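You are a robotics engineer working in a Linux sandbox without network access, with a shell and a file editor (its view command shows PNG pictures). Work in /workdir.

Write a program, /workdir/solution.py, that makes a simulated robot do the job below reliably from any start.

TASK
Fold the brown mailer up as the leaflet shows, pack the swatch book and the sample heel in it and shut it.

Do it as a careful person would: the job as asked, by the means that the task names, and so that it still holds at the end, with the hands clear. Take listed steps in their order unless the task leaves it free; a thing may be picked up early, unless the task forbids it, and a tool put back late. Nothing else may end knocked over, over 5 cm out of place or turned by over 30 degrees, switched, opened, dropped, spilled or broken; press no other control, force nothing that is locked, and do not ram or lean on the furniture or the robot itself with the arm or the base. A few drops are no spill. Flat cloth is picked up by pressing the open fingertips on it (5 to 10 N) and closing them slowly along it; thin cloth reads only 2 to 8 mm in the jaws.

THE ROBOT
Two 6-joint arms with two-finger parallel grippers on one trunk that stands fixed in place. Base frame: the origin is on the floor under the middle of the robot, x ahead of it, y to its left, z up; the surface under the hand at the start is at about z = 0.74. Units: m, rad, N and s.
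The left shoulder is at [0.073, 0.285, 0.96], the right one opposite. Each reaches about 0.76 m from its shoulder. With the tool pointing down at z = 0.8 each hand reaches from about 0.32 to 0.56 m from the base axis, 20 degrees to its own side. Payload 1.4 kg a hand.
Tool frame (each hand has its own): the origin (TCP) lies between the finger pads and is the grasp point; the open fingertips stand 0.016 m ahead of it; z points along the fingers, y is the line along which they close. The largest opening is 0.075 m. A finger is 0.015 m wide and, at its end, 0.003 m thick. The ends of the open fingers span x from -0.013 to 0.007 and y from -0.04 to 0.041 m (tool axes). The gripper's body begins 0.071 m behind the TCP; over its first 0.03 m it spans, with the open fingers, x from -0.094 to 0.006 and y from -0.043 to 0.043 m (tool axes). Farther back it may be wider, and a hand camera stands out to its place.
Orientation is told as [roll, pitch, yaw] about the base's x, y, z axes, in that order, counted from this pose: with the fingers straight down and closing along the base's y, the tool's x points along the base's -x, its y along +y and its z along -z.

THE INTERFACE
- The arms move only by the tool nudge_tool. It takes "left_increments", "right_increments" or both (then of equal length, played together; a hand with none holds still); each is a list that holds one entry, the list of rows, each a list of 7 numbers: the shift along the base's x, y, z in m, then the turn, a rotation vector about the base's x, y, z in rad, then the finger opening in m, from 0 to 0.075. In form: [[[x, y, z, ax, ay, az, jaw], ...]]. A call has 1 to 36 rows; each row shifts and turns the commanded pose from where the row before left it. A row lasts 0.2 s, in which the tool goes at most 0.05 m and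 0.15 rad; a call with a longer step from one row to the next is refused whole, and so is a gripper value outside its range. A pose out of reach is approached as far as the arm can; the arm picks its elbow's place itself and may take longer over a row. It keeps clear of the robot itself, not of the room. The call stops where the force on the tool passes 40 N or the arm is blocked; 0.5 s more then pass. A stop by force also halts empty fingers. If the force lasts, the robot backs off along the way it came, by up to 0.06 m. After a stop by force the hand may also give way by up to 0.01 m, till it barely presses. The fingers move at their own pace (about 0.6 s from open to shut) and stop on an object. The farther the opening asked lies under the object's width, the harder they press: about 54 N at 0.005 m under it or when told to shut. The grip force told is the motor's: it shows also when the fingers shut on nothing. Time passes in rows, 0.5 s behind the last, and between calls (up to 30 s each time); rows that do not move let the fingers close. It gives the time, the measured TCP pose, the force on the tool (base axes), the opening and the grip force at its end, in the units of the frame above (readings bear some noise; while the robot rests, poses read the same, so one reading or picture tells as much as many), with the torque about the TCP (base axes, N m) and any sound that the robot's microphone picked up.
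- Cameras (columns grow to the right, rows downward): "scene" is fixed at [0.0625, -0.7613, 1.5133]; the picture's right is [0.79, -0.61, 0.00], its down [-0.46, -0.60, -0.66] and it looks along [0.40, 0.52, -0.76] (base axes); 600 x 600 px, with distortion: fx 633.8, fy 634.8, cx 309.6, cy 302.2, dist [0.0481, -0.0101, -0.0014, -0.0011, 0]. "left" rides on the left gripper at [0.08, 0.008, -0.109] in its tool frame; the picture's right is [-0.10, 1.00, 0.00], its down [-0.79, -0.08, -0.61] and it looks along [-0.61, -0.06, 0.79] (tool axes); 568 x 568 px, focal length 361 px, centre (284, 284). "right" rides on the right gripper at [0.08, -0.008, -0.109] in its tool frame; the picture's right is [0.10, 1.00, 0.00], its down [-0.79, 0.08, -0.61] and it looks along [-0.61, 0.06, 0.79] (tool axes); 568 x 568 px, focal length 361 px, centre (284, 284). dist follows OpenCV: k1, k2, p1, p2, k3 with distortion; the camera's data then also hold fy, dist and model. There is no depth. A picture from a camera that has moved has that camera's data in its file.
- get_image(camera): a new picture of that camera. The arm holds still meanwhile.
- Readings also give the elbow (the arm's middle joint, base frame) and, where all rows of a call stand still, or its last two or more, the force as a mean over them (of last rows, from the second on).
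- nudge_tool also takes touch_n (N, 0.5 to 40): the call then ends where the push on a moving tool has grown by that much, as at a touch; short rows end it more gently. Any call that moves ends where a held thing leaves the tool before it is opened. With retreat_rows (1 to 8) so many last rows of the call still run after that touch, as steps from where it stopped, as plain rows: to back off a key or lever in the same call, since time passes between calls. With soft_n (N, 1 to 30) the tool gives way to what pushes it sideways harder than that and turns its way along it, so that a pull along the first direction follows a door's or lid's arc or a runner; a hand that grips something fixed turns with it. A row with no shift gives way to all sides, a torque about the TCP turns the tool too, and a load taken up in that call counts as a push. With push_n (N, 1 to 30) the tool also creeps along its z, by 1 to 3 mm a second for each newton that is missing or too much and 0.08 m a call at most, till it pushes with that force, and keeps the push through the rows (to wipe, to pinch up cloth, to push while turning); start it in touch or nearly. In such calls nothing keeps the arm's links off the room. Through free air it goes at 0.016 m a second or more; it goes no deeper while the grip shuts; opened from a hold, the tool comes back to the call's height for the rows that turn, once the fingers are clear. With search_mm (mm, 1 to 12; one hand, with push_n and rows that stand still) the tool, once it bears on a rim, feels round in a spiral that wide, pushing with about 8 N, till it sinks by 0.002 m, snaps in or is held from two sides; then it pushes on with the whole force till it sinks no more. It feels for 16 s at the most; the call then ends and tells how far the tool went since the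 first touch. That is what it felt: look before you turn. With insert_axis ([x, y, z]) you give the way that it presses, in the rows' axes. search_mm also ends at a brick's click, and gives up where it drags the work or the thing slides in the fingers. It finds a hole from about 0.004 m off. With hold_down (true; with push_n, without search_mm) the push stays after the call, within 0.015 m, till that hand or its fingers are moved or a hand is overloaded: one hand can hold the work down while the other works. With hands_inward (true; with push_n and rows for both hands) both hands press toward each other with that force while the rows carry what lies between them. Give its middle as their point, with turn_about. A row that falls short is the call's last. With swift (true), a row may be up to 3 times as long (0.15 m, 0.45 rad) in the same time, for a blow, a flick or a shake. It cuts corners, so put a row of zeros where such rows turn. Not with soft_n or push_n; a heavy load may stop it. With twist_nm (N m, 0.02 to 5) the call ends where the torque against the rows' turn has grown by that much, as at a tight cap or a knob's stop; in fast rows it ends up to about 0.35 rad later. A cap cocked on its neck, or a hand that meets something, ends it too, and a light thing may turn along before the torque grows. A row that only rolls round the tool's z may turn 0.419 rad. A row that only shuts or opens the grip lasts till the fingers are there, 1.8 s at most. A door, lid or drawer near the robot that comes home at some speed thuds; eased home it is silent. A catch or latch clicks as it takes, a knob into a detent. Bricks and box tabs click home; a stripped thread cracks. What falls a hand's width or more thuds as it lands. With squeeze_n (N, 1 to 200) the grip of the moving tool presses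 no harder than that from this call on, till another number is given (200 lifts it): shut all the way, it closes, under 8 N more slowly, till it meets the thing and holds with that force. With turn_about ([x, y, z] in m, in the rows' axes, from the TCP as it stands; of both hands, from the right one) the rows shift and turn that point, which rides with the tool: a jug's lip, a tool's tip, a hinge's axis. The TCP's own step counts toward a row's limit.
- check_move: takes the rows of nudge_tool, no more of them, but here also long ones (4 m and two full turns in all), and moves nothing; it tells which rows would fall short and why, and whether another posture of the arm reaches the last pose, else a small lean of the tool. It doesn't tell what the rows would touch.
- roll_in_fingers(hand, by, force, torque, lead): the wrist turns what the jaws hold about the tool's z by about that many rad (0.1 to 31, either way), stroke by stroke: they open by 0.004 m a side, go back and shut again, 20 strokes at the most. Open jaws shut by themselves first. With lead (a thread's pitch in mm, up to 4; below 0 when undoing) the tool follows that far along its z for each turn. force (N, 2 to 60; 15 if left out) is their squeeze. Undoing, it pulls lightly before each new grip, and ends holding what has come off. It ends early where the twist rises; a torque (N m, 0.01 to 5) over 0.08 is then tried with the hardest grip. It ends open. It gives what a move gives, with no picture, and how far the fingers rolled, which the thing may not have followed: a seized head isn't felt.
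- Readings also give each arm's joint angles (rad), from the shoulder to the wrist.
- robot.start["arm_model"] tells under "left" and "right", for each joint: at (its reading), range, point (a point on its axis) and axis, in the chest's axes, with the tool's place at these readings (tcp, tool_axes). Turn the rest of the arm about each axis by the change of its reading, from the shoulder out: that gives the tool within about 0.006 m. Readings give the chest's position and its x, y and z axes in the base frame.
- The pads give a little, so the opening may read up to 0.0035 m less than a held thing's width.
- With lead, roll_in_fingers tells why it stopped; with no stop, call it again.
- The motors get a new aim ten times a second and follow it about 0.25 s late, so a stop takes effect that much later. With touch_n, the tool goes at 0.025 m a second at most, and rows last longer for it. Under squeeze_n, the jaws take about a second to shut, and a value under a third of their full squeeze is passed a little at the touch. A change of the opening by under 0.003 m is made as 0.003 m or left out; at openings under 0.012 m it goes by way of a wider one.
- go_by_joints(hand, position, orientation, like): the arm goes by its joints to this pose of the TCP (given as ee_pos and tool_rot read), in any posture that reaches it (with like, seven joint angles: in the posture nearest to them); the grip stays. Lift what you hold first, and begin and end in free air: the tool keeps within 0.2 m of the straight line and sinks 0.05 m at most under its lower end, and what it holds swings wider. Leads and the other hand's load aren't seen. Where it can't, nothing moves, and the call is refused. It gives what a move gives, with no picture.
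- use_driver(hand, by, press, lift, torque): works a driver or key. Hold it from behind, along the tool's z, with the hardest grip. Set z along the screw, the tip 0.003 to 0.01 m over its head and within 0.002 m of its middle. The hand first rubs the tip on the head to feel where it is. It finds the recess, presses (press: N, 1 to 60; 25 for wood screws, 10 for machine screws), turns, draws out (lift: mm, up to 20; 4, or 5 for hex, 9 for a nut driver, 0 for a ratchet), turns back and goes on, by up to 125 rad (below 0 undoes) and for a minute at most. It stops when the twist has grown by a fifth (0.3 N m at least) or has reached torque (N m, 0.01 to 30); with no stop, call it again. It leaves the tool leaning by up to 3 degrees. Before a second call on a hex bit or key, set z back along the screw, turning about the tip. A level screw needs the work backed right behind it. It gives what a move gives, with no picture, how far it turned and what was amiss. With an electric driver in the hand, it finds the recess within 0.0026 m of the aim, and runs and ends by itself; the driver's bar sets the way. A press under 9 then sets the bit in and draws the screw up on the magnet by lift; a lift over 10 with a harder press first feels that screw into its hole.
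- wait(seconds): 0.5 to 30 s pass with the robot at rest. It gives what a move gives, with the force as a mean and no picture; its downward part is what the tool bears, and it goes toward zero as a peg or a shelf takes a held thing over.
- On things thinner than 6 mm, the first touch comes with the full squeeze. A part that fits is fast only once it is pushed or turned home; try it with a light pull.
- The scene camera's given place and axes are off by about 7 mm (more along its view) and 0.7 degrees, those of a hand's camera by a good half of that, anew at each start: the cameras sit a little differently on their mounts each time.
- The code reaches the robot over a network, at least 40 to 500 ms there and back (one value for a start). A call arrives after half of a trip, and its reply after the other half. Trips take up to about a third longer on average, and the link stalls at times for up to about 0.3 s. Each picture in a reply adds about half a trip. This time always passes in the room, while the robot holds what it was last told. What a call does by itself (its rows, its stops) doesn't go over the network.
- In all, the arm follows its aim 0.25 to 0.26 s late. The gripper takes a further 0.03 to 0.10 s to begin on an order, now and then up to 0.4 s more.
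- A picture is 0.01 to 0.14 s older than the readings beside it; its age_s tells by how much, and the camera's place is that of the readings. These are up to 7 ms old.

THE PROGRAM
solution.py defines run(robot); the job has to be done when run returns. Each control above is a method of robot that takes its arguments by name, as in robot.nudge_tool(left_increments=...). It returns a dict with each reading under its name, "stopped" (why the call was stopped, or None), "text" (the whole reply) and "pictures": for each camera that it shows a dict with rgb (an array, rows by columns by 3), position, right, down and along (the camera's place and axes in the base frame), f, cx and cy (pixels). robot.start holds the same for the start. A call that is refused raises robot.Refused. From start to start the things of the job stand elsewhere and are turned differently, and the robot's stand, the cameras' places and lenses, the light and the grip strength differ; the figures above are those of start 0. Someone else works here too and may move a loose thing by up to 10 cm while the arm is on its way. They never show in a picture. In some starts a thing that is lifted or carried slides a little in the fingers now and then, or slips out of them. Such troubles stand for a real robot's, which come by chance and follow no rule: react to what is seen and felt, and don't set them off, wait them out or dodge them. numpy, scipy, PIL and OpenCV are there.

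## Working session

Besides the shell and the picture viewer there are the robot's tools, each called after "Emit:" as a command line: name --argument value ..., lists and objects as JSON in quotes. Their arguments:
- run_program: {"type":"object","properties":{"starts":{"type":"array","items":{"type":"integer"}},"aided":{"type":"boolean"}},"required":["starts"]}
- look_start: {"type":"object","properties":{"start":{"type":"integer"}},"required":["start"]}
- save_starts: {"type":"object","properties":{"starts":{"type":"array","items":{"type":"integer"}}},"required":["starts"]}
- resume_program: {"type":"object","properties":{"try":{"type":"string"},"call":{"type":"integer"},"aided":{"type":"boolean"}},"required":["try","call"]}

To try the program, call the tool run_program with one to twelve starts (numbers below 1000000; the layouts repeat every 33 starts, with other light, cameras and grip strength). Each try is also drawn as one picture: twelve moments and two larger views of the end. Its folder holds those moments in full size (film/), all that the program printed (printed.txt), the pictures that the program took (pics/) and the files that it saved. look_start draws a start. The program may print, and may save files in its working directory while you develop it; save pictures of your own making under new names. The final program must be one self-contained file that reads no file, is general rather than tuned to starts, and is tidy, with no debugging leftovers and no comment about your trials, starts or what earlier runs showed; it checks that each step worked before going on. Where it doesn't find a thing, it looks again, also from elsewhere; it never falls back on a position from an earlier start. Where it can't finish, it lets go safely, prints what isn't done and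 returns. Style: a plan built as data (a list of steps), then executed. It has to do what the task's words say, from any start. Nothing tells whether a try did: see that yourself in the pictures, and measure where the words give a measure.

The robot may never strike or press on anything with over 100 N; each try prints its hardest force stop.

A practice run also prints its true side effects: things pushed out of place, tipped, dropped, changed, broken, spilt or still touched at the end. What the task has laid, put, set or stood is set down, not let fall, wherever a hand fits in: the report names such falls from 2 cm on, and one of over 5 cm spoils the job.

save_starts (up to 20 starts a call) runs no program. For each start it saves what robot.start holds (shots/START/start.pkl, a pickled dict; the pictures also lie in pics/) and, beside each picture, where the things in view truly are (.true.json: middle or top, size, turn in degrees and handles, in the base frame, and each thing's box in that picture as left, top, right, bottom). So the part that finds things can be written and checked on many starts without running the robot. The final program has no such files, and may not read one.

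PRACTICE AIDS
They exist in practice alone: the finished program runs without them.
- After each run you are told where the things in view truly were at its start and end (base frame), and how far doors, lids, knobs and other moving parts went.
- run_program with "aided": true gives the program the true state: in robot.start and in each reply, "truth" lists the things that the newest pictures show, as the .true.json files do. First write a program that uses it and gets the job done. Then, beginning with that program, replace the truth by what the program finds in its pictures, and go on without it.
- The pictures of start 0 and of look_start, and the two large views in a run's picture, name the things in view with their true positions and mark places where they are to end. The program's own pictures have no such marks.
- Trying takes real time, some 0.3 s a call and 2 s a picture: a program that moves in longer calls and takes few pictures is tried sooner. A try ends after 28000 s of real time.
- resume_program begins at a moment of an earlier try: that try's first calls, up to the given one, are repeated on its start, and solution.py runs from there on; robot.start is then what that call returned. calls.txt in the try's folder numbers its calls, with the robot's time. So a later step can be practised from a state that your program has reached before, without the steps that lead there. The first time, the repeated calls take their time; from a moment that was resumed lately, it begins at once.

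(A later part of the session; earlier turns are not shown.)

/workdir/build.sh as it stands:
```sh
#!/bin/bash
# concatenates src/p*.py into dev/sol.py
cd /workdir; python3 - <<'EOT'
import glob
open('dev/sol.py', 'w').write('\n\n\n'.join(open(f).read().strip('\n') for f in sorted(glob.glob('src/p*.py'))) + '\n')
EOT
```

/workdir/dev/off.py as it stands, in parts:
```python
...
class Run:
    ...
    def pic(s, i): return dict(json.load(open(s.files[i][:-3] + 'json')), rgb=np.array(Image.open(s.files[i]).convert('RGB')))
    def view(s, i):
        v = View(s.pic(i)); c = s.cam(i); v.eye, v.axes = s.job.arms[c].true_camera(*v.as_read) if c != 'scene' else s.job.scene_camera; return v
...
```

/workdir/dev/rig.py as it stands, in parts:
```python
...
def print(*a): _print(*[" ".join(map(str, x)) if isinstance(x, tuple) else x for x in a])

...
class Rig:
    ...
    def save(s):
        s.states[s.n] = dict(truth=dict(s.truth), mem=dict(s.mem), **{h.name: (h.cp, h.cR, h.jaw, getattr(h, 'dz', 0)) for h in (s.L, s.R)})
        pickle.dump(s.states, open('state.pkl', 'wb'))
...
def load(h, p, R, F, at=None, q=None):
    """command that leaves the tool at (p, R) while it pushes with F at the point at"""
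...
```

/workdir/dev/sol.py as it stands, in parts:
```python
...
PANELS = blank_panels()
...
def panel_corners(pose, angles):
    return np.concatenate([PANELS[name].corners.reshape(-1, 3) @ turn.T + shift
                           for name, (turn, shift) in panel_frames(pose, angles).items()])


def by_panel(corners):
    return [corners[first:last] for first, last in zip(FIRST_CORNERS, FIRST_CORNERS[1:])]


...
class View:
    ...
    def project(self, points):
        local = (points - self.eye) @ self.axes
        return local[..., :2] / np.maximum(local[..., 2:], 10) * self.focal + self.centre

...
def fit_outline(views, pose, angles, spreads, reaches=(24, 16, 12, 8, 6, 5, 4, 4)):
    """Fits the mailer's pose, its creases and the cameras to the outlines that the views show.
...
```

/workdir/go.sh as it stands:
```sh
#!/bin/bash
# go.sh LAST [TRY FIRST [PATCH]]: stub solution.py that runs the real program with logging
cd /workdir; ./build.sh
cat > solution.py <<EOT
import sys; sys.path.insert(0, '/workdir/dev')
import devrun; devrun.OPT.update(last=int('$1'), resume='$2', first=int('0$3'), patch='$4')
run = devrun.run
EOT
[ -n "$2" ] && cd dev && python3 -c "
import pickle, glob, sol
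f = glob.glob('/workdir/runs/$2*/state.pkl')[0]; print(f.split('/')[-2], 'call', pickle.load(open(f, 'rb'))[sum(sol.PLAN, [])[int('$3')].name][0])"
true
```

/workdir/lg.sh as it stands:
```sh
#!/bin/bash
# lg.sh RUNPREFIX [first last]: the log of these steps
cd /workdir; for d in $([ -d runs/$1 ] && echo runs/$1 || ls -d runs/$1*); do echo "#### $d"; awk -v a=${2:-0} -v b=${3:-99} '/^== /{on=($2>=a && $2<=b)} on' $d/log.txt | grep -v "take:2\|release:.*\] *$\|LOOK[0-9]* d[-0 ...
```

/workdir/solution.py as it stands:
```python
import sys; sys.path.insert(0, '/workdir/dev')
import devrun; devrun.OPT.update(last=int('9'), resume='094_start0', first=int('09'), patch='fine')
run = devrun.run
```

```bash
cd /workdir; ./lg.sh 097_start0 9 9 | head -30
```

```text
#### runs/097_start0
== 9 fold the back wall up (#180, 0 s)
 #181 release:1 l[13,16,1 e-2,1,-2] front=75 back=30 rw=22 @404,4,-4 book=404,356,748,20,0 heel=379,-516,748,25,0
 #189 take:3 l[-17,156,3 e-2,0,0] 
 #190 take:3 l[-18,159,-1 e-3,3,-4] 
 #191 take:3 l[-18,160,-3 e-3,4,-6] 
 #195 fold_back:7 r[199,82,40 e0,2,3] 
 #196 fold_back:7 r[166,77,100 e-3,1,0] Fl0,1,23=22 lo=2 back=46 rw=32 TILT2
 #197 fold_back:7 r[128,76,124 e1,4,-2] back=63 rw=23 lid=3 TILT2
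 #198 fold_back:7 r[84,74,136 e3,4,1] back=81 lid=6 TILT2
 #199 fold_back:7 r[44,74,127 e-3,4,-2] lo=0 back=99
 #200 fold_back:7 r[13,73,113 e-7,1,0] 
 #201 fold_back:7 r[-6,70,81 e-12,0,-3] back=132
 #202 fold_back:7 r[9,63,56 e-7,1,0] lbe=-4 back=138 rbe=-4
 #203 fold_back:7 r[12,58,43 e-19,6,7 r0,5,0] lbe=-10 back=142 rbe=-10 lid=2
 #204 fold_back:7 r[9,58,38 e-20,6,7 r0,5,1] lbe=-20 back=146 rbe=-20
 #205 fold_back:9 r[6,58,34 e-23,6,3 r1,6,0] lbe=-38 back=151 rbe=-38 rw=21
 #206 fold_back:9 r[3,58,29 e-26,6,-2 r1,6,0] lbe=-59 back=156 rbe=-59 rw=14 lid=-2
 #207 fold_back:9 r[2,58,26 e-27,6,-5 r1,6,0] lbe=-68 back=159 rfe=-2 rbe=-68 rw=11
 #208 fold_back:10 r[8,57,32 e-23,5,-3 r1,5,0] lbe=-63 back=155 rbe=-63 rw=17
 #209 fold_back:10 r[8,65,51 e-8,3,-4] lbe=-37 back=144 rbe=-37
 #210 fold_back:10 r[3,72,79 e-4,2,-5] back=133 lid=0
 #211 fold_back:10 r[18,72,112 e-2,0,-1] back=116
 #212 fold_back:10 r[42,71,128 e-5,1,0] back=104
 #213 fold_back:10 r[94,80,141 e-1,0,3] back=97
 #214 fold_back:10 r[98,201,138 e-2,1,1] front=64
 #217 LOOK2 d-10,-4,0 back=97(97) lbe=-34(-37) rbe=-35(-37) rw=23(17) 
END #217 back=97 front=64 lbe=-37 rbe=-37 rw=17
```

```bash
cd /workdir; ./go.sh 99
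```

```text
(no output)
```

Emit:
run_program --starts '[2,4,14,18,21,23]' --aided true

```text
start 2: the program ran to its end; ended at 1450 s after 660 calls; force stops 0; side effects: none; picture: runs/098_start2/film.png
truly, at the start (base frame, m): brown mailer middle [0.347, -0.077, 0.741], turned -68.0 degrees; swatch book middle [0.409, 0.19, 0.748], turned -15.0 degrees; brown mailer inside top [0.351, -0.076, 0.743], turned -68.0 degrees; sample heel middle [0.323, -0.499, 0.748], turned 23.0 degrees; brown mailer right front ear middle [0.309, -0.232, 0.741], turned to -0.0 degrees (shut 90.0, open 0.0); brown mailer right wall top middle [0.412, -0.235, 0.741], turned to 0.0 degrees (shut 90.0, open 0.0); brown mailer right outer wall middle [0.398, -0.202, 0.741], turned to 0.0 degrees (shut 90.0, open 0.0); brown mailer right inner wall middle [0.425, -0.266, 0.741], turned to 0.0 degrees (shut 90.0, open 0.0); brown mailer left outer wall middle [0.296, 0.048, 0.741], turned to 0.0 degrees (shut 90.0, open 0.0); brown mailer left front ear middle [0.211, 0.006, 0.741], turned to -0.0 degrees (shut 90.0, open 0.0); brown mailer left wall top middle [0.283, 0.08, 0.741], turned to 0.0 degrees (shut 90.0, open 0.0); brown mailer left inner wall middle [0.27, 0.111, 0.741], turned to 0.0 degrees (shut 90.0, open 0.0); brown mailer front wall middle [0.259, -0.114, 0.741], turned to 0.0 degrees (shut 90.0, open 0.0); brown mailer left back ear middle [0.385, 0.077, 0.741], turned to 0.0 degrees (shut 90.0, open 0.0); brown mailer right back ear middle [0.483, -0.161, 0.741], turned to 0.0 degrees (shut 90.0, open 0.0); brown mailer back wall middle [0.436, -0.041, 0.741], turned to -0.0 degrees (shut 90.0, open 0.0)
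truly, at the end (base frame, m): brown mailer right wall top middle [0.416, -0.107, 0.805], turned to 89.9 degrees (shut 90.0, open 0.0); brown mailer left wall top middle [0.417, 0.094, 0.804], turned to 91.1 degrees (shut 90.0, open 0.0); brown mailer right outer wall middle [0.416, -0.11, 0.773], turned to 89.6 degrees (shut 90.0, open 0.0); brown mailer right lid wing middle [0.415, -0.099, 0.779], turned to 89.1 degrees (shut 90.0, open 0.0); brown mailer left outer wall middle [0.417, 0.097, 0.773], turned to 89.6 degrees (shut 90.0, open 0.0); brown mailer left lid wing middle [0.417, 0.086, 0.779], turned to 89.1 degrees (shut 90.0, open 0.0); brown mailer left inner wall middle [0.417, 0.09, 0.773], turned to 88.3 degrees (shut 90.0, open 0.0); brown mailer lid middle [0.416, -0.006, 0.802], turned to 90.9 degrees (shut 90.0, open 0.0); brown mailer front wall middle [0.352, -0.006, 0.773], turned to 89.2 degrees (shut 90.0, open 0.0); brown mailer tuck flap middle [0.355, -0.006, 0.772], turned to 88.7 degrees (shut 90.0, open 0.0); brown mailer back wall middle [0.479, -0.007, 0.773], turned to 91.2 degrees (shut 90.0, open 0.0); orange t-shirt middle [0.634, 0.337, 0.78], its own corners (two of the hem, then the upper outer ends) [[0.625, 0.437, 0.743], [0.652, 0.333, 0.742], [0.5, 0.41, 0.756], [0.693, 0.412, 0.741]], the middle of its top edge [0.602, 0.231, 0.743], 12% lying open
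truly, parts that move: brown mailer right front ear turns from 90 (shut) to 0 (open) degrees: -0 at the start, -4 to 162.2 on the way, 89.6 at the end; brown mailer right wall top turns from 90 (shut) to 0 (open) degrees: 0 at the start, 0 to 99 on the way, 89.9 at the end; brown mailer right outer wall turns from 90 (shut) to 0 (open) degrees: 0 at the start, 0 to 90.4 on the way, 89.6 at the end; brown mailer right inner wall turns from 90 (shut) to 0 (open) degrees: 0 at the start, 0 to 110.9 on the way, 89.4 at the end; brown mailer left outer wall turns from 90 (shut) to 0 (open) degrees: 0 at the start, -0.1 to 90.4 on the way, 89.6 at the end; brown mailer left front ear turns from 90 (shut) to 0 (open) degrees: -0 at the start, -4 to 154.6 on the way, 89.5 at the end; brown mailer left wall top turns from 90 (shut) to 0 (open) degrees: 0 at the start, 0 to 98.1 on the way, 91.1 at the end; brown mailer left inner wall turns from 90 (shut) to 0 (open) degrees: 0 at the start, 0 to 108.5 on the way, 88.3 at the end
  STOP stopped in row 6 (left hand): the held thing left the tool; the commanded pose is now the measured one
  TROUBLE the swatch book isn't in the fingers
  MISS 1 set the swatch book aside
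  TROUBLE the swatch book is out of reach
  MISS 1 set the swatch book aside
  TROUBLE the swatch book is out of reach
  MISS 1 set the swatch book aside
  STOP stopped in row 5 (left hand): the held thing left the tool; the commanded pose is now the measured one
  STOP stopped in row 3 (right hand): the held thing left the tool; the commanded pose is now the measured one
DONE
END #660 back=91 flap=89 front=89 lbe=90 lfe=90 li=88 lo=90 lt=91 lw=89 lid=91 rbe=90 rfe=90 ri=89 ro=90 rt=90 rw=89

start 4: the program ran to its end; ended at 1123 s after 554 calls; force stops 0; side effects: none; picture: runs/098_start4/film.png
truly, at the start (base frame, m): brown mailer middle [0.454, -0.177, 0.741], turned -54.0 degrees; swatch book middle [0.528, 0.163, 0.748], turned 100.0 degrees; brown mailer inside top [0.457, -0.175, 0.743], turned -54.0 degrees; sample heel middle [0.469, -0.51, 0.748], turned -14.0 degrees; brown mailer right front ear middle [0.452, -0.337, 0.741], turned to -0.0 degrees (shut 90.0, open 0.0); brown mailer front wall middle [0.376, -0.233, 0.741], turned to 0.0 degrees (shut 90.0, open 0.0); brown mailer left inner wall middle [0.335, -0.011, 0.741], turned to 0.0 degrees (shut 90.0, open 0.0)
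truly, at the end (base frame, m): brown mailer right wall top middle [0.416, -0.107, 0.804], turned to 91.6 degrees (shut 90.0, open 0.0); brown mailer left wall top middle [0.418, 0.093, 0.805], turned to 89.7 degrees (shut 90.0, open 0.0); brown mailer right outer wall middle [0.415, -0.111, 0.773], turned to 89.6 degrees (shut 90.0, open 0.0); brown mailer right lid wing middle [0.415, -0.099, 0.779], turned to 89.1 degrees (shut 90.0, open 0.0); brown mailer left outer wall middle [0.418, 0.096, 0.773], turned to 89.6 degrees (shut 90.0, open 0.0); brown mailer left lid wing middle [0.418, 0.085, 0.779], turned to 89.1 degrees (shut 90.0, open 0.0); brown mailer left inner wall middle [0.418, 0.089, 0.774], turned to 89.6 degrees (shut 90.0, open 0.0); brown mailer lid middle [0.417, -0.007, 0.802], turned to 90.9 degrees (shut 90.0, open 0.0); brown mailer front wall middle [0.352, -0.006, 0.773], turned to 89.2 degrees (shut 90.0, open 0.0); brown mailer tuck flap middle [0.355, -0.006, 0.772], turned to 88.7 degrees (shut 90.0, open 0.0); brown mailer back wall middle [0.48, -0.008, 0.773], turned to 91.2 degrees (shut 90.0, open 0.0); orange t-shirt middle [0.733, 0.343, 0.784], its own corners (two of the hem, then the upper outer ends) [[0.725, 0.437, 0.744], [0.752, 0.333, 0.742], [0.604, 0.424, 0.752], [0.792, 0.412, 0.741]], the middle of its top edge [0.701, 0.233, 0.744], 12% lying open
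truly, parts that move: brown mailer right front ear turns from 90 (shut) to 0 (open) degrees: -0 at the start, -3.5 to 167.2 on the way, 89.6 at the end; brown mailer front wall turns from 90 (shut) to 0 (open) degrees: 0 at the start, 0 to 136.3 on the way, 89.2 at the end; brown mailer left inner wall turns from 90 (shut) to 0 (open) degrees: 0 at the start, 0 to 110.3 on the way, 89.6 at the end; brown mailer right outer wall turns from 90 (shut) to 0 (open) degrees: 0 at the start, 0 to 90.4 on the way, 89.6 at the end; brown mailer right wall top turns from 90 (shut) to 0 (open) degrees: 0 at the start, 0 to 98.9 on the way, 91.6 at the end; brown mailer right inner wall turns from 90 (shut) to 0 (open) degrees: 0 at the start, 0 to 108.1 on the way, 87.8 at the end; brown mailer left front ear turns from 90 (shut) to 0 (open) degrees: -0 at the start, -3.5 to 154.5 on the way, 89.6 at the end; brown mailer left outer wall turns from 90 (shut) to 0 (open) degrees: 0 at the start, -0.1 to 90.4 on the way, 89.6 at the end
DONE
END #554 back=91 flap=89 front=89 lbe=90 lfe=90 li=90 lo=90 lt=90 lw=89 lid=91 rbe=90 rfe=90 ri=88 ro=90 rt=92 rw=89

start 14: the program ran to its end; ended at 234 s after 174 calls; force stops 0; side effects: none; picture: runs/098_start14/film.png
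truly, at the start (base frame, m): brown mailer middle [0.399, 0.0, 0.741], turned -50.0 degrees; swatch book middle [0.244, 0.287, 0.748], turned -24.0 degrees; brown mailer inside top [0.403, 0.003, 0.743], turned -50.0 degrees; sample heel middle [0.654, -0.276, 0.748], turned 49.0 degrees; brown mailer left wall top middle [0.29, 0.13, 0.741], turned to 0.0 degrees (shut 90.0, open 0.0); brown mailer left inner wall middle [0.268, 0.156, 0.741], turned to 0.0 degrees (shut 90.0, open 0.0); brown mailer left outer wall middle [0.312, 0.104, 0.741], turned to 0.0 degrees (shut 90.0, open 0.0); brown mailer left back ear middle [0.389, 0.159, 0.741], turned to 0.0 degrees (shut 90.0, open 0.0); brown mailer left front ear middle [0.245, 0.038, 0.741], turned to -0.0 degrees (shut 90.0, open 0.0); brown mailer left lid wing middle [0.471, 0.212, 0.741], turned to 0.0 degrees (shut 90.0, open 0.0); brown mailer back wall middle [0.473, 0.062, 0.741], turned to -0.0 degrees (shut 90.0, open 0.0); brown mailer front wall middle [0.327, -0.061, 0.741], turned to 0.0 degrees (shut 90.0, open 0.0); brown mailer lid middle [0.544, 0.123, 0.741], turned to 0.0 degrees (shut 90.0, open 0.0); brown mailer right outer wall middle [0.486, -0.103, 0.741], turned to 0.0 degrees (shut 90.0, open 0.0); brown mailer right back ear middle [0.554, -0.037, 0.741], turned to 0.0 degrees (shut 90.0, open 0.0); brown mailer tuck flap middle [0.613, 0.181, 0.741], turned to -0.0 degrees (shut 90.0, open 0.0)
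truly, at the end (base frame, m): brown mailer middle [0.399, 0.0, 0.741], turned -50.0 degrees; swatch book middle [0.445, 0.421, 0.748], turned 20.0 degrees; brown mailer inside top [0.403, 0.003, 0.743], turned -50.0 degrees; sample heel middle [0.662, -0.271, 0.748], turned 51.0 degrees; brown mailer right front ear middle [0.41, -0.159, 0.741], turned to -0.0 degrees (shut 90.0, open 0.0); brown mailer left back ear middle [0.389, 0.159, 0.741], turned to 0.0 degrees (shut 90.0, open 0.0); brown mailer left lid wing middle [0.471, 0.212, 0.741], turned to 0.0 degrees (shut 90.0, open 0.0); brown mailer left inner wall middle [0.268, 0.156, 0.741], turned to 0.0 degrees (shut 90.0, open 0.0); brown mailer left wall top middle [0.29, 0.13, 0.741], turned to 0.0 degrees (shut 90.0, open 0.0); brown mailer left outer wall middle [0.312, 0.104, 0.741], turned to 0.0 degrees (shut 90.0, open 0.0); brown mailer right wall top middle [0.509, -0.129, 0.741], turned to 0.0 degrees (shut 90.0, open 0.0); brown mailer right outer wall middle [0.486, -0.103, 0.741], turned to 0.0 degrees (shut 90.0, open 0.0); brown mailer right inner wall middle [0.531, -0.156, 0.741], turned to 0.0 degrees (shut 90.0, open 0.0); brown mailer front wall middle [0.327, -0.061, 0.741], turned to 0.0 degrees (shut 90.0, open 0.0); brown mailer back wall middle [0.473, 0.062, 0.741], turned to -0.0 degrees (shut 90.0, open 0.0); brown mailer lid middle [0.544, 0.123, 0.741], turned to 0.0 degrees (shut 90.0, open 0.0)
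truly, parts that move: brown mailer left wall top turns from 90 (shut) to 0 (open) degrees: 0 at the start, 0 to 0 on the way, 0 at the end; brown mailer left inner wall turns from 90 (shut) to 0 (open) degrees: 0 at the start, 0 to 0 on the way, 0 at the end; brown mailer left outer wall turns from 90 (shut) to 0 (open) degrees: 0 at the start, 0 to 0 on the way, 0 at the end; brown mailer left back ear turns from 90 (shut) to 0 (open) degrees: 0 at the start, 0 to 0 on the way, 0 at the end; brown mailer left front ear turns from 90 (shut) to 0 (open) degrees: -0 at the start, -0 to -0 on the way, -0 at the end; brown mailer left lid wing turns from 90 (shut) to 0 (open) degrees: 0 at the start, 0 to 0 on the way, 0 at the end; brown mailer back wall turns from 90 (shut) to 0 (open) degrees: -0 at the start, -0 to -0 on the way, -0 at the end; brown mailer front wall turns from 90 (shut) to 0 (open) degrees: 0 at the start, 0 to 0 on the way, 0 at the end
  STOP None short by 0.019 m and 0.07 rad; no clear posture reaches the last pose from here; it does with the tool turned by [-0.07, 0.244, -0.035] rad about the base axe
  TROUBLE the sample heel isn't in the fingers
  MISS 2 set the sample heel aside
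  TROUBLE the sample heel isn't in the fingers
  MISS 2 set the sample heel aside
  TROUBLE the fingers don't get down to the table
  MISS 2 set the sample heel aside
  STOP None row 1 (row 1: the arm can't take that pose from this posture; short by 0.009 m and 0.0 rad)
  TROUBLE the arm can't get there
  MISS 2 set the sample heel aside
FAILED set the sample heel aside the arm can't get there
END #174

start 18: the program ran to its end; ended at 1199 s after 553 calls; force stops 0; side effects: none; picture: runs/098_start18/film.png
truly, at the start (base frame, m): brown mailer middle [0.321, -0.091, 0.741], turned -74.0 degrees; swatch book middle [0.328, 0.269, 0.748], turned -176.0 degrees; brown mailer inside top [0.325, -0.09, 0.743], turned -74.0 degrees; sample heel middle [0.285, -0.443, 0.748], turned -5.0 degrees; brown mailer right front ear middle [0.266, -0.241, 0.741], turned to -0.0 degrees (shut 90.0, open 0.0); brown mailer right wall top middle [0.367, -0.254, 0.741], turned to 0.0 degrees (shut 90.0, open 0.0); brown mailer right outer wall middle [0.358, -0.221, 0.741], turned to 0.0 degrees (shut 90.0, open 0.0); brown mailer right inner wall middle [0.377, -0.287, 0.741], turned to 0.0 degrees (shut 90.0, open 0.0); brown mailer left wall top middle [0.274, 0.072, 0.741], turned to 0.0 degrees (shut 90.0, open 0.0); brown mailer left outer wall middle [0.284, 0.039, 0.741], turned to 0.0 degrees (shut 90.0, open 0.0); brown mailer left inner wall middle [0.265, 0.105, 0.741], turned to 0.0 degrees (shut 90.0, open 0.0); brown mailer left front ear middle [0.195, 0.007, 0.741], turned to -0.0 degrees (shut 90.0, open 0.0); brown mailer left back ear middle [0.376, 0.059, 0.741], turned to 0.0 degrees (shut 90.0, open 0.0); brown mailer front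 wall middle [0.229, -0.117, 0.741], turned to 0.0 degrees (shut 90.0, open 0.0); brown mailer right back ear middle [0.447, -0.189, 0.741], turned to 0.0 degrees (shut 90.0, open 0.0); brown mailer back wall middle [0.413, -0.065, 0.741], turned to -0.0 degrees (shut 90.0, open 0.0)
truly, at the end (base frame, m): brown mailer middle [0.477, 0.001, 0.741], turned -89.0 degrees; swatch book middle [0.476, 0.037, 0.751], turned -179.0 degrees; brown mailer inside top [0.481, 0.001, 0.743], turned -89.0 degrees; sample heel middle [0.475, -0.027, 0.751], turned 0.0 degrees; brown mailer left lid wing middle [0.541, 0.118, 0.868], turned to -1.1 degrees (shut 90.0, open 0.0); brown mailer right lid wing middle [0.522, -0.091, 0.869], turned to 88.1 degrees (shut 90.0, open 0.0); brown mailer left wall top middle [0.474, 0.101, 0.805], turned to 89.9 degrees (shut 90.0, open 0.0); brown mailer right wall top middle [0.479, -0.099, 0.804], turned to 90.6 degrees (shut 90.0, open 0.0); brown mailer left outer wall middle [0.474, 0.105, 0.773], turned to 89.6 degrees (shut 90.0, open 0.0); brown mailer tuck flap middle [0.524, 0.002, 0.947], turned to 53.5 degrees (shut 90.0, open 0.0); brown mailer right outer wall middle [0.479, -0.102, 0.773], turned to 89.6 degrees (shut 90.0, open 0.0); brown mailer left inner wall middle [0.474, 0.097, 0.774], turned to 89.5 degrees (shut 90.0, open 0.0); brown mailer right inner wall middle [0.479, -0.095, 0.773], turned to 88.7 degrees (shut 90.0, open 0.0); brown mailer left back ear middle [0.51, 0.102, 0.772], turned to 89.6 degrees (shut 90.0, open 0.0); brown mailer right back ear middle [0.515, -0.098, 0.772], turned to 89.6 degrees (shut 90.0, open 0.0); brown mailer lid middle [0.543, 0.003, 0.867], turned to -1.3 degrees (shut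 90.0, open 0.0)
truly, parts that move: brown mailer right front ear turns from 90 (shut) to 0 (open) degrees: -0 at the start, -4 to 160.2 on the way, 89.6 at the end; brown mailer right wall top turns from 90 (shut) to 0 (open) degrees: 0 at the start, 0 to 97.9 on the way, 90.6 at the end; brown mailer right outer wall turns from 90 (shut) to 0 (open) degrees: 0 at the start, 0 to 90.4 on the way, 89.6 at the end; brown mailer right inner wall turns from 90 (shut) to 0 (open) degrees: 0 at the start, 0 to 97.5 on the way, 88.7 at the end; brown mailer left wall top turns from 90 (shut) to 0 (open) degrees: 0 at the start, 0 to 97.6 on the way, 89.9 at the end; brown mailer left outer wall turns from 90 (shut) to 0 (open) degrees: 0 at the start, 0 to 90.5 on the way, 89.6 at the end; brown mailer left inner wall turns from 90 (shut) to 0 (open) degrees: 0 at the start, 0 to 108.4 on the way, 89.5 at the end; brown mailer left front ear turns from 90 (shut) to 0 (open) degrees: -0 at the start, -4 to 158.2 on the way, 89.6 at the end
  MISS 4 pry the right lid wing up
  STOP stopped in row 5 (left hand): the held thing left the tool; the commanded pose is now the measured one
  STOP stopped in row 5 (right hand): the held thing left the tool; the commanded pose is now the measured one
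  STOP None short by 0.064 m and 0.314 rad; no clear posture reaches the last pose from here; it does with the tool turned by [0.175, 0.175, 0.087] rad about the base axe
  STOP None row 1 (row 1: joint 6 at its end (1 is at the shoulder); short by 0.251 m and 2.409 rad; another posture of the arm reaches the last pose)
  STOP None ort by 0.023 m and 0.105 rad; no clear posture reaches the last pose from here; it does with the tool turned by [-0.157, 0.192, -0.052] rad about the base axe
  STOP None row 1 (row 1: joint 6 at its end (1 is at the shoulder); short by 0.255 m and 2.426 rad; another posture of the arm reaches the last pose)
  MISS 23 fold the right lid wing
  TROUBLE the lid wing isn't between the fingers
  MISS 23 fold the right lid wing
  MISS 23 fold the right lid wing
  TROUBLE the lid wing isn't between the fingers
  MISS 23 fold the right lid wing
FAILED fold the right lid wing the lid wing isn't between the fingers
END #553 back=89 flap=54 front=89 lbe=90 lfe=90 li=90 lo=90 lt=90 rbe=90 rfe=90 ri=89 ro=90 rt=91 rw=88

start 21: the program ran to its end; ended at 963 s after 461 calls; force stops 0; side effects: none; picture: runs/098_start21/film.png
truly, at the start (base frame, m): brown mailer middle [0.474, -0.17, 0.741], turned -1.0 degrees; swatch book middle [0.416, 0.236, 0.748], turned 35.0 degrees; brown mailer inside top [0.474, -0.166, 0.743], turned -1.0 degrees; sample heel middle [0.412, -0.467, 0.748], turned -31.0 degrees; brown mailer left lid wing middle [0.362, 0.023, 0.741], turned to 0.0 degrees (shut 90.0, open 0.0); brown mailer left back ear middle [0.347, -0.073, 0.741], turned to 0.0 degrees (shut 90.0, open 0.0); brown mailer left inner wall middle [0.27, -0.166, 0.741], turned to 0.0 degrees (shut 90.0, open 0.0); brown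 mailer lid middle [0.478, 0.019, 0.741], turned to 0.0 degrees (shut 90.0, open 0.0); brown mailer left wall top middle [0.304, -0.167, 0.741], turned to 0.0 degrees (shut 90.0, open 0.0); brown mailer tuck flap middle [0.479, 0.11, 0.741], turned to -0.0 degrees (shut 90.0, open 0.0); brown mailer left outer wall middle [0.339, -0.167, 0.741], turned to -0.0 degrees (shut 90.0, open 0.0); brown mailer back wall middle [0.476, -0.074, 0.741], turned to -0.0 degrees (shut 90.0, open 0.0); brown mailer left front ear middle [0.344, -0.262, 0.741], turned to -0.0 degrees (shut 90.0, open 0.0); brown mailer right lid wing middle [0.593, 0.018, 0.741], turned to 0.0 degrees (shut 90.0, open 0.0); brown mailer right back ear middle [0.604, -0.078, 0.741], turned to 0.0 degrees (shut 90.0, open 0.0); brown mailer front wall middle [0.472, -0.265, 0.741], turned to 0.0 degrees (shut 90.0, open 0.0)
truly, at the end (base frame, m): brown mailer middle [0.471, -0.001, 0.741], turned -92.0 degrees; brown mailer inside top [0.475, -0.001, 0.743], turned -92.0 degrees; sample heel middle [0.412, -0.467, 0.748], turned -31.0 degrees; brown mailer left inner wall middle [0.475, 0.14, 0.816], turned to 52.9 degrees (shut 90.0, open 0.0); brown mailer right lid wing middle [0.533, -0.118, 0.868], turned to 17.7 degrees (shut 90.0, open 0.0); brown mailer left wall top middle [0.476, 0.152, 0.786], turned to 22.5 degrees (shut 90.0, open 0.0); brown mailer left lid wing middle [0.547, 0.112, 0.868], turned to 0.0 degrees (shut 90.0, open 0.0); brown mailer right front ear middle [0.424, -0.1, 0.778], turned to 89.8 degrees (shut 90.0, open 0.0); brown mailer left front ear middle [0.429, 0.1, 0.778], turned to 89.0 degrees (shut 90.0, open 0.0); brown mailer right inner wall middle [0.465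, -0.205, 0.742], turned to -0.0 degrees (shut 90.0, open 0.0); brown mailer right wall top middle [0.466, -0.171, 0.742], turned to 0.1 degrees (shut 90.0, open 0.0); brown mailer left outer wall middle [0.475, 0.126, 0.762], turned to 40.4 degrees (shut 90.0, open 0.0); brown mailer right outer wall middle [0.467, -0.136, 0.742], turned to 0.3 degrees (shut 90.0, open 0.0); brown mailer right back ear middle [0.505, -0.104, 0.773], turned to 85.5 degrees (shut 90.0, open 0.0); brown mailer left back ear middle [0.511, 0.1, 0.773], turned to 85.0 degrees (shut 90.0, open 0.0); brown mailer tuck flap middle [0.549, -0.004, 0.957], turned to 0.3 degrees (shut 90.0, open 0.0)
truly, parts that move: brown mailer left lid wing turns from 90 (shut) to 0 (open) degrees: 0 at the start, 0 to 0.7 on the way, 0 at the end; brown mailer left back ear turns from 90 (shut) to 0 (open) degrees: 0 at the start, -68.1 to 144.6 on the way, 85 at the end; brown mailer left inner wall turns from 90 (shut) to 0 (open) degrees: 0 at the start, 0 to 112 on the way, 52.9 at the end; brown mailer lid turns from 90 (shut) to 0 (open) degrees: 0 at the start, -2.8 to 5.6 on the way, -0.2 at the end; brown mailer left wall top turns from 90 (shut) to 0 (open) degrees: 0 at the start, 0 to 98.2 on the way, 22.5 at the end; brown mailer tuck flap turns from 90 (shut) to 0 (open) degrees: -0 at the start, -0 to 11.5 on the way, 0.3 at the end; brown mailer left outer wall turns from 90 (shut) to 0 (open) degrees: -0 at the start, -0 to 90.4 on the way, 40.4 at the end; brown mailer back wall turns from 90 (shut) to 0 (open) degrees: -0 at the start, -0.3 to 159.1 on the way, 86.4 at the end
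  STOP stopped in row 5 (left hand): the held thing left the tool; the commanded pose is now the measured one
  TROUBLE the side wall's tabs haven't clicked home
  MISS 16 roll the left side wall over
  STOP stopped in row 5 (left hand): the held thing left the tool; the commanded pose is now the measured one
  STOP stopped in row 5 (left hand): the held thing left the tool; the commanded pose is now the measured one
  TROUBLE the side wall's tabs haven't clicked home
  MISS 16 roll the left side wall over
  TROUBLE something holds a hand back
  MISS 16 roll the left side wall over
  STOP stopped in row 10 (left hand): the held thing left the tool; the commanded pose is now the measured one
  TROUBLE the side wall's tabs haven't clicked home
  MISS 16 roll the left side wall over
FAILED roll the left side wall over the side wall's tabs haven't clicked home
END #461 back=86 front=74 lbe=85 lfe=89 li=53 lo=40 lt=22 rbe=86 rfe=90 rw=18

start 23: the program ran to its end; ended at 1109 s after 550 calls; force stops 0; side effects: none; picture: runs/098_start23/film.png
truly, at the start (base frame, m): brown mailer middle [0.294, -0.025, 0.741], turned -78.0 degrees; swatch book middle [0.347, 0.318, 0.748], turned 147.0 degrees; brown mailer inside top [0.297, -0.024, 0.743], turned -78.0 degrees; sample heel middle [0.297, -0.39, 0.748], turned -9.0 degrees; brown mailer right outer wall middle [0.321, -0.157, 0.741], turned to 0.0 degrees (shut 90.0, open 0.0); brown mailer right wall top middle [0.328, -0.191, 0.741], turned to 0.0 degrees (shut 90.0, open 0.0); brown mailer left back ear middle [0.359, 0.121, 0.741], turned to 0.0 degrees (shut 90.0, open 0.0); brown mailer left outer wall middle [0.266, 0.108, 0.741], turned to 0.0 degrees (shut 90.0, open 0.0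); brown mailer right inner wall middle [0.335, -0.224, 0.741], turned to 0.0 degrees (shut 90.0, open 0.0); brown mailer right front ear middle [0.228, -0.17, 0.741], turned to -0.0 degrees (shut 90.0, open 0.0); brown mailer left wall top middle [0.259, 0.142, 0.741], turned to 0.0 degrees (shut 90.0, open 0.0); brown mailer right back ear middle [0.412, -0.131, 0.741], turned to 0.0 degrees (shut 90.0, open 0.0); brown mailer back wall middle [0.387, -0.005, 0.741], turned to -0.0 degrees (shut 90.0, open 0.0); brown mailer left inner wall middle [0.252, 0.175, 0.741], turned to 0.0 degrees (shut 90.0, open 0.0); brown mailer left lid wing middle [0.457, 0.128, 0.741], turned to 0.0 degrees (shut 90.0, open 0.0); brown mailer left front ear middle [0.175, 0.082, 0.741], turned to -0.0 degrees (shut 90.0, open 0.0)
truly, at the end (base frame, m): brown mailer middle [0.471, 0.008, 0.741], turned -88.0 degrees; swatch book middle [0.467, 0.042, 0.751], turned -179.0 degrees; brown mailer inside top [0.475, 0.008, 0.743], turned -88.0 degrees; sample heel middle [0.471, -0.02, 0.751], turned -88.0 degrees; brown mailer right lid wing middle [0.517, -0.084, 0.869], turned to 86.9 degrees (shut 90.0, open 0.0); brown mailer left lid wing middle [0.534, 0.125, 0.868], turned to 0.5 degrees (shut 90.0, open 0.0); brown mailer right wall top middle [0.473, -0.092, 0.805], turned to 90.1 degrees (shut 90.0, open 0.0); brown mailer left wall top middle [0.468, 0.108, 0.804], turned to 91.8 degrees (shut 90.0, open 0.0); brown mailer right outer wall middle [0.473, -0.096, 0.773], turned to 89.6 degrees (shut 90.0, open 0.0); brown mailer left outer wall middle [0.468, 0.111, 0.773], turned to 89.6 degrees (shut 90.0, open 0.0); brown mailer tuck flap middle [0.518, 0.009, 0.947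], turned to 51.3 degrees (shut 90.0, open 0.0); brown mailer right inner wall middle [0.473, -0.089, 0.773], turned to 89.3 degrees (shut 90.0, open 0.0); brown mailer left inner wall middle [0.468, 0.104, 0.773], turned to 87.5 degrees (shut 90.0, open 0.0); brown mailer left back ear middle [0.503, 0.109, 0.772], turned to 89.6 degrees (shut 90.0, open 0.0); brown mailer right back ear middle [0.509, -0.091, 0.772], turned to 89.6 degrees (shut 90.0, open 0.0); brown mailer lid middle [0.537, 0.01, 0.867], turned to -1.4 degrees (shut 90.0, open 0.0)
truly, parts that move: brown mailer right outer wall turns from 90 (shut) to 0 (open) degrees: 0 at the start, 0 to 90.4 on the way, 89.6 at the end; brown mailer right wall top turns from 90 (shut) to 0 (open) degrees: 0 at the start, 0 to 98.2 on the way, 90.1 at the end; brown mailer left back ear turns from 90 (shut) to 0 (open) degrees: 0 at the start, -60.5 to 145 on the way, 89.6 at the end; brown mailer left outer wall turns from 90 (shut) to 0 (open) degrees: 0 at the start, 0 to 90.6 on the way, 89.6 at the end; brown mailer right inner wall turns from 90 (shut) to 0 (open) degrees: 0 at the start, 0 to 109.3 on the way, 89.3 at the end; brown mailer right front ear turns from 90 (shut) to 0 (open) degrees: -0 at the start, -2 to 163.2 on the way, 89.6 at the end; brown mailer left wall top turns from 90 (shut) to 0 (open) degrees: 0 at the start, 0 to 97.6 on the way, 91.8 at the end; brown mailer right back ear turns from 90 (shut) to 0 (open) degrees: 0 at the start, -60.5 to 146.6 on the way, 89.6 at the end
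  TROUBLE something holds a hand back
  MISS 3 slide the blank within reach of both hands
  STOP None ort by 0.057 m and 0.332 rad; no clear posture reaches the last pose from here; it does with the tool turned by [-0.227, 0.419, -0.209] rad about the base axe
  STOP None row 1 (row 1: joint 6 at its end (1 is at the shoulder); short by 0.228 m and 2.269 rad; another posture of the arm reaches the last pose)
  STOP None hort by 0.018 m and 0.105 rad; no clear posture reaches the last pose from here; it does with the tool turned by [-0.14, 0.209, -0.052] rad about the base axe
  STOP None row 1 (row 1: joint 6 at its end (1 is at the shoulder); short by 0.23 m and 2.304 rad; another posture of the arm reaches the last pose)
  STOP None hort by 0.022 m and 0.122 rad; no clear posture reaches the last pose from here; it does with the tool turned by [-0.14, 0.209, -0.052] rad about the base axe
  STOP None row 1 (row 1: joint 6 at its end (1 is at the shoulder); short by 0.235 m and 2.304 rad; another posture of the arm reaches the last pose)
  MISS 23 fold the right lid wing
  MISS 23 fold the right lid wing
  MISS 23 fold the right lid wing
  MISS 23 fold the right lid wing
FAILED fold the right lid wing it didn't come out right
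END #550 back=89 flap=51 front=90 lbe=90 lfe=90 li=88 lo=90 lt=92 rbe=90 rfe=90 ri=89 ro=90 rt=90 rw=87
```

View /workdir/runs/098_start4/film.png

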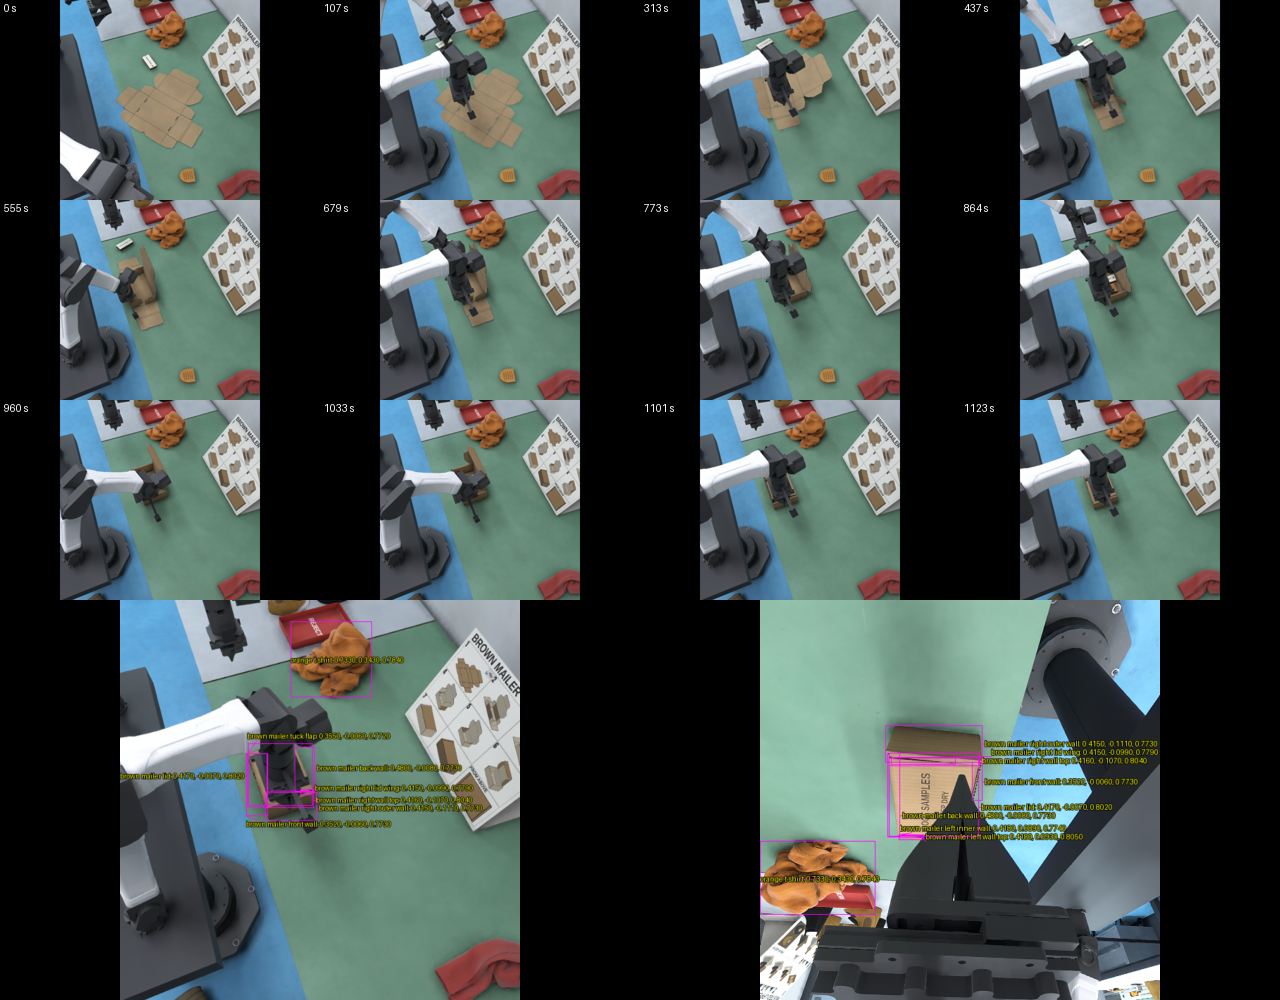

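```bash
cd /workdir; cp -r src src_098
./lg.sh 098_start23 23 23 | grep -v "crease_wing\|take" | cut -c1-160 | head -24; ./lg.sh 098_start18 22 23 | grep LOOK;  ./lg.sh 098_start4 23 27 | grep -v "take\|release" | cut -c1-160
```

```text
#### runs/098_start23
== 23 fold the right lid wing (#470, 930 s)
 #472 LOOK49 d-6,-8,-1 rw=-55(-8) 
 #481 fold_wing:9 r[43,127,117 e0,-1,-4] 
 #482 fold_wing:10 r[23,111,115 e-6,-5,-4] rw=72
 #483 fold_wing:10 r[27,104,121 e2,0,1] rw=80
 #484 fold_wing:10 r[31,94,123 e5,3,2] rw=93
 #485 fold_wing:10 r[36,79,124 e3,5,2] rw=114 lid=-3
 #486 fold_wing:10 r[45,60,123 e0,-1,1] rw=145 lid=-5
 #487 wait 6 
 #488 fold_wing:12 r[-3,184,158 e-2,-1,-6] rw=85 lid=-1
 #494 LOOK50 d-4,-8,-1 rw=76(85) 
  MISS 23 fold the right lid wing
== 23 fold the right lid wing (#494, 983 s)
 #496 LOOK51 d-5,-9,-1 rw=76(85) 
 #498 fold_wing:9 r[42,128,117 e-1,0,-4] 
 #499 fold_wing:10 r[22,109,114 e-8,-7,-4] 
 #500 fold_wing:10 r[26,102,123 e1,-2,3] 
 #501 fold_wing:10 r[31,93,122 e5,2,1] rw=93
 #502 fold_wing:10 r[38,80,126 e6,6,4] rw=115
 #503 fold_wing:10 r[47,64,122 e2,2,0] rw=145 lid=-4
 #504 wait 6 
 #505 fold_wing:12 r[-2,184,158 e-1,-1,-5] rw=86 lid=-1
 #511 LOOK52 d-4,-8,-1 rw=66(86) 
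 #469 LOOK50 d5,2,0 flap=65(56) 
 #471 LOOK51 d5,2,0 flap=65(56) 
 #493 LOOK52 d6,2,0 flap=65(54) rw=36(86) 
 #495 LOOK53 d5,1,0 flap=65(54) rw=36(86) 
 #511 LOOK54 d4,1,0 rw=75(86) 
 #514 LOOK55 d4,2,0 rw=75(86) 
 #520 LOOK56 d3,3,1 rw=76(86) 
 #535 LOOK57 d5,2,0 rw=36(88) 
 #537 LOOK58 d5,1,0 rw=36(88) 
 #553 LOOK59 d3,1,0 rw=76(88) 
#### runs/098_start4
== 23 fold the right lid wing (#440, 895 s)
 #444 crease_wing:7 r[60,127,139 e1,-1,3 g49.8] 
 #445 crease_wing:8 r[60,127,139 e1,-1,3 g2.2] rw=5
 #446 crease_wing:10 r[32,87,141 e3,1,5 g2.2] lid=-0 flap=49 rw=99
 #447 crease_wing:11 r[36,109,140 e3,-1,5 g2.2] rw=62
 #448 crease_wing:12 r[36,110,140 e3,-1,5 g30.2] rw=53
 #449 crease_wing:13 r[-17,135,174 e0,-2,-2 g30.2] 
 #451 fold_wing:9 r[42,127,116 e0,0,-4] 
 #452 fold_wing:10 r[21,111,112 e-8,-6,-7] rw=71
 #453 fold_wing:10 r[28,104,122 e3,0,2] rw=80
 #454 fold_wing:10 r[29,94,122 e4,3,1] rw=93
 #455 fold_wing:10 r[37,80,125 e4,6,3] lid=-3 rw=114
 #456 fold_wing:10 r[44,59,123 e-1,-2,1] lid=-5 rw=147
 #457 wait 6 
 #458 fold_wing:12 r[2,182,160 e-2,-2,-7] lid=-1 rw=86
 #464 LOOK50 d4,2,0 rw=87(86) 
== 24 fold the left lid wing (#464, 948 s)
 #479 crease_wing:7 l[66,129,139 e3,1,3 g49.6] 
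 #480 crease_wing:8 l[63,129,136 e0,1,0 g2.2] lw=5
 #481 crease_wing:10 l[29,89,137 e0,2,2 g2.2] lw=99 lid=2
 #482 crease_wing:11 l[34,113,137 e1,3,1 g2.2] lw=60
 #483 crease_wing:12 l[35,112,138 e2,2,2 g30.2] lw=52
 #484 crease_wing:13 l[-14,140,174 e3,1,-2 g30.2] 
 #486 fold_wing:9 l[44,129,116 e1,2,-5] 
 #487 fold_wing:10 l[25,113,115 e-5,-4,-4] lw=69
 #488 fold_wing:10 l[27,104,122 e2,0,2] lw=79
 #489 fold_wing:10 l[30,94,121 e5,3,0] lw=93
 #490 fold_wing:10 l[35,79,124 e2,5,1] lw=115 lid=-3
 #491 fold_wing:10 l[45,61,124 e0,0,2] lw=146 lid=-5
 #492 wait 6 @471,0,0
 #493 fold_wing:12 l[4,186,160 e1,2,-6] lw=86 lid=-1
 #499 LOOK53 d3,1,0 front=95(89) lw=87(86) 
== 25 draw the mailer nearer (#499, 1021 s)
 #506 LOOK54 d2,0,0 front=95(89) 
== 26 tuck the wings and the flap in (#517, 1051 s)
 #524 LOOK57 d4,2,0 rbe=84(90) 
 #526 tuck_lid:12 r[56,45,199 e1,0,2 g72.0] 
 #527 tuck_lid:13 r[50,45,184 e-1,0,-10 g72.0] lid=6 flap=57
 #528 tuck_lid:13 r[32,44,189 e0,-1,1 g72.0] back=91 lid=8 flap=65
 #529 tuck_lid:13 r[21,45,180 e3,0,1 g65.2] lid=11 flap=81
 #530 tuck_lid:13 r[15,44,172 e4,-1,4 g58.8] lid=14 flap=94
 #531 tuck_lid:13 r[4,44,158 e1,-1,2 g50.7] lid=21 flap=106
 #532 tuck_lid:13 r[-3,44,148 e3,-1,4 g45.4] lid=27 flap=117
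 #533 tuck_lid:13 r[-14,43,134 e4,-2,3 g43.7] lid=36 flap=123
 #534 tuck_lid:13 r[-23,44,120 e5,-1,5 g43.7] lid=45
 #535 tuck_lid:13 r[-27,46,109 e8,1,7 g41.2] lid=53 flap=126 rw=88
 #536 tuck_lid:13 r[-32,45,97 e8,0,6 g41.2] lid=62 flap=123 @424,-2,1 book=426,35,751,-179,0 heel=423,-30,751,3,0
 #537 tuck_lid:14 r[-54,43,83 e0,-2,-1 g51.8] lw=89 lid=76 flap=100 @418,-6,0 book=421,31,751,179,0 heel=416,-35,751,2,0
 #538 tuck_lid:15 r[-47,121,181 e-2,-2,-6 g57.4] 
 #541 LOOK58 d3,3,0 lid=75(76) flap=102(100) rbe=84(90) 
== 27 press the lid shut (#541, 1091 s)
 #546 LOOK59 d2,1,0 rbe=84(90) 
 #548 press_lid:6 r[-36,2,62 e-1,2,-5] lid=91 flap=89
 #549 wait 5 
 #550 press_lid:8 r[-29,-1,147 e-1,-1,-7] 
 #554 LOOK60 d2,1,0 lid=89(91) flap=90(89) rbe=84(90) 
DONE
END #554 back=91 flap=89 front=89 lbe=90 lfe=90 li=90 lo=90 lt=90 lw=89 lid=91 rbe=90 rfe=90 ri=88 ro=90 rt=92 rw=89
```

```bash
cd /workdir; cat dev/off.py; ls runs/098_start23/pics | tail -8; python3 - <<'EOT'
import pickle
L = pickle.load(open('/workdir/runs/098_start23/looks.pkl', 'rb'))
for i in (48, 49, 50, 51, 52): print(i, L[i]['pic'], [c[0] for c in L[i]['cams']])
EOT
```

```text
"""offline access to a logged run: R = Run('093_start3'); R.view(i), R.looks, R.job, R.states"""
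import pickle, glob, json, sol, numpy as np, time
from PIL import Image
from sol import *
np.set_printoptions(precision=1, suppress=True, linewidth=180)
class Run:
    def __init__(s, name):
        s.dir = '/workdir/runs/' + name; s.states = pickle.load(open(s.dir + '/state.pkl', 'rb')); s.looks = pickle.load(open(s.dir + '/looks.pkl', 'rb'))
        s.job = pickle.loads(list(s.states.values())[-1][2]); s.files = [f for f in sorted(glob.glob(s.dir + '/pics/*.png'), key=lambda f: int(f.split('/')[-1].split('_')[0])) if '/000_' not in f]
    def cam(s, i): return s.files[i].split('_')[-1][:-4]
    def pic(s, i): return dict(json.load(open(s.files[i][:-3] + 'json')), rgb=np.array(Image.open(s.files[i]).convert('RGB')))
    def view(s, i):
        v = View(s.pic(i)); c = s.cam(i); v.eye, v.axes = s.job.arms[c].true_camera(*v.as_read) if c != 'scene' else s.job.scene_camera; return v
    def look_views(s, L): return [s.view(i) for i in range(L['pic'] - len(L['cams']), L['pic'])]
    def truth(s, step, name): t = list(s.states.values())[step][1][name]; return np.array([t['centre'][0] * 1000, t['centre'][1] * 1000, t['yaw']])
def short(n): return ''.join(w[0] for w in n.split('_')) if '_' in n else n
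565_scene.json
565_scene.png
577_right.json
577_right.png
579_right.json
579_right.png
580_scene.json
580_scene.png
48 139 ['right', 'scene']
49 141 ['right', 'scene']
50 144 ['right', 'scene']
51 146 ['right', 'scene']
52 149 ['right', 'scene']
```

```bash
cd /workdir/dev; cat > ov.py <<'EOT'
"""ov.py OUT RUN:LOOK[:extra] ...: overlays (red = fit, cyan = true angles)"""
import sys
from off import *
rows = []
for a in sys.argv[2:]:
    r, i, *x = a.split(':'); R = Run(r); L = R.looks[int(i)]; idx = range(L['pic'] - len(L['cams']) - int(x[0] if x else 0), L['pic']); V = [R.view(j) for j in idx]; T = {**L['fit'][1], **L['truth'][1]}
    f = fit_outline(V, L['fit'][0], T, np.r_[20, 20, 10, [.1] * len(PANELS), [1.5, 1.5, 1.5, .2, .2, .2] * len(V)]); ims = []
    for j, v in zip(idx, V):
        im = R.pic(j)['rgb'].copy()
        for A, c in ((L['fit'][1], (255, 0, 0)), (T, (0, 255, 255))):
            for p in by_panel(v.project(panel_corners(f.pose, A))): cv2.polylines(im, [np.rint(p[:len(p) // 2]).astype(np.int32)], True, c, 1)
        for p in v.outline: im[int(p[1]) % len(im), int(p[0]) % len(im)] = (255, 255, 0)
        ims.append(cv2.resize(im, (480, 480), interpolation=cv2.INTER_AREA))
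    rows.append(np.hstack(ims + [ims[0] * 0] * (3 - len(ims))))
Image.fromarray(np.vstack(rows)).save(sys.argv[1])
EOT
python3 ov.py /tmp/o1.png 098_start23:52:1 098_start18:52:1
```

```text
(no output)
```

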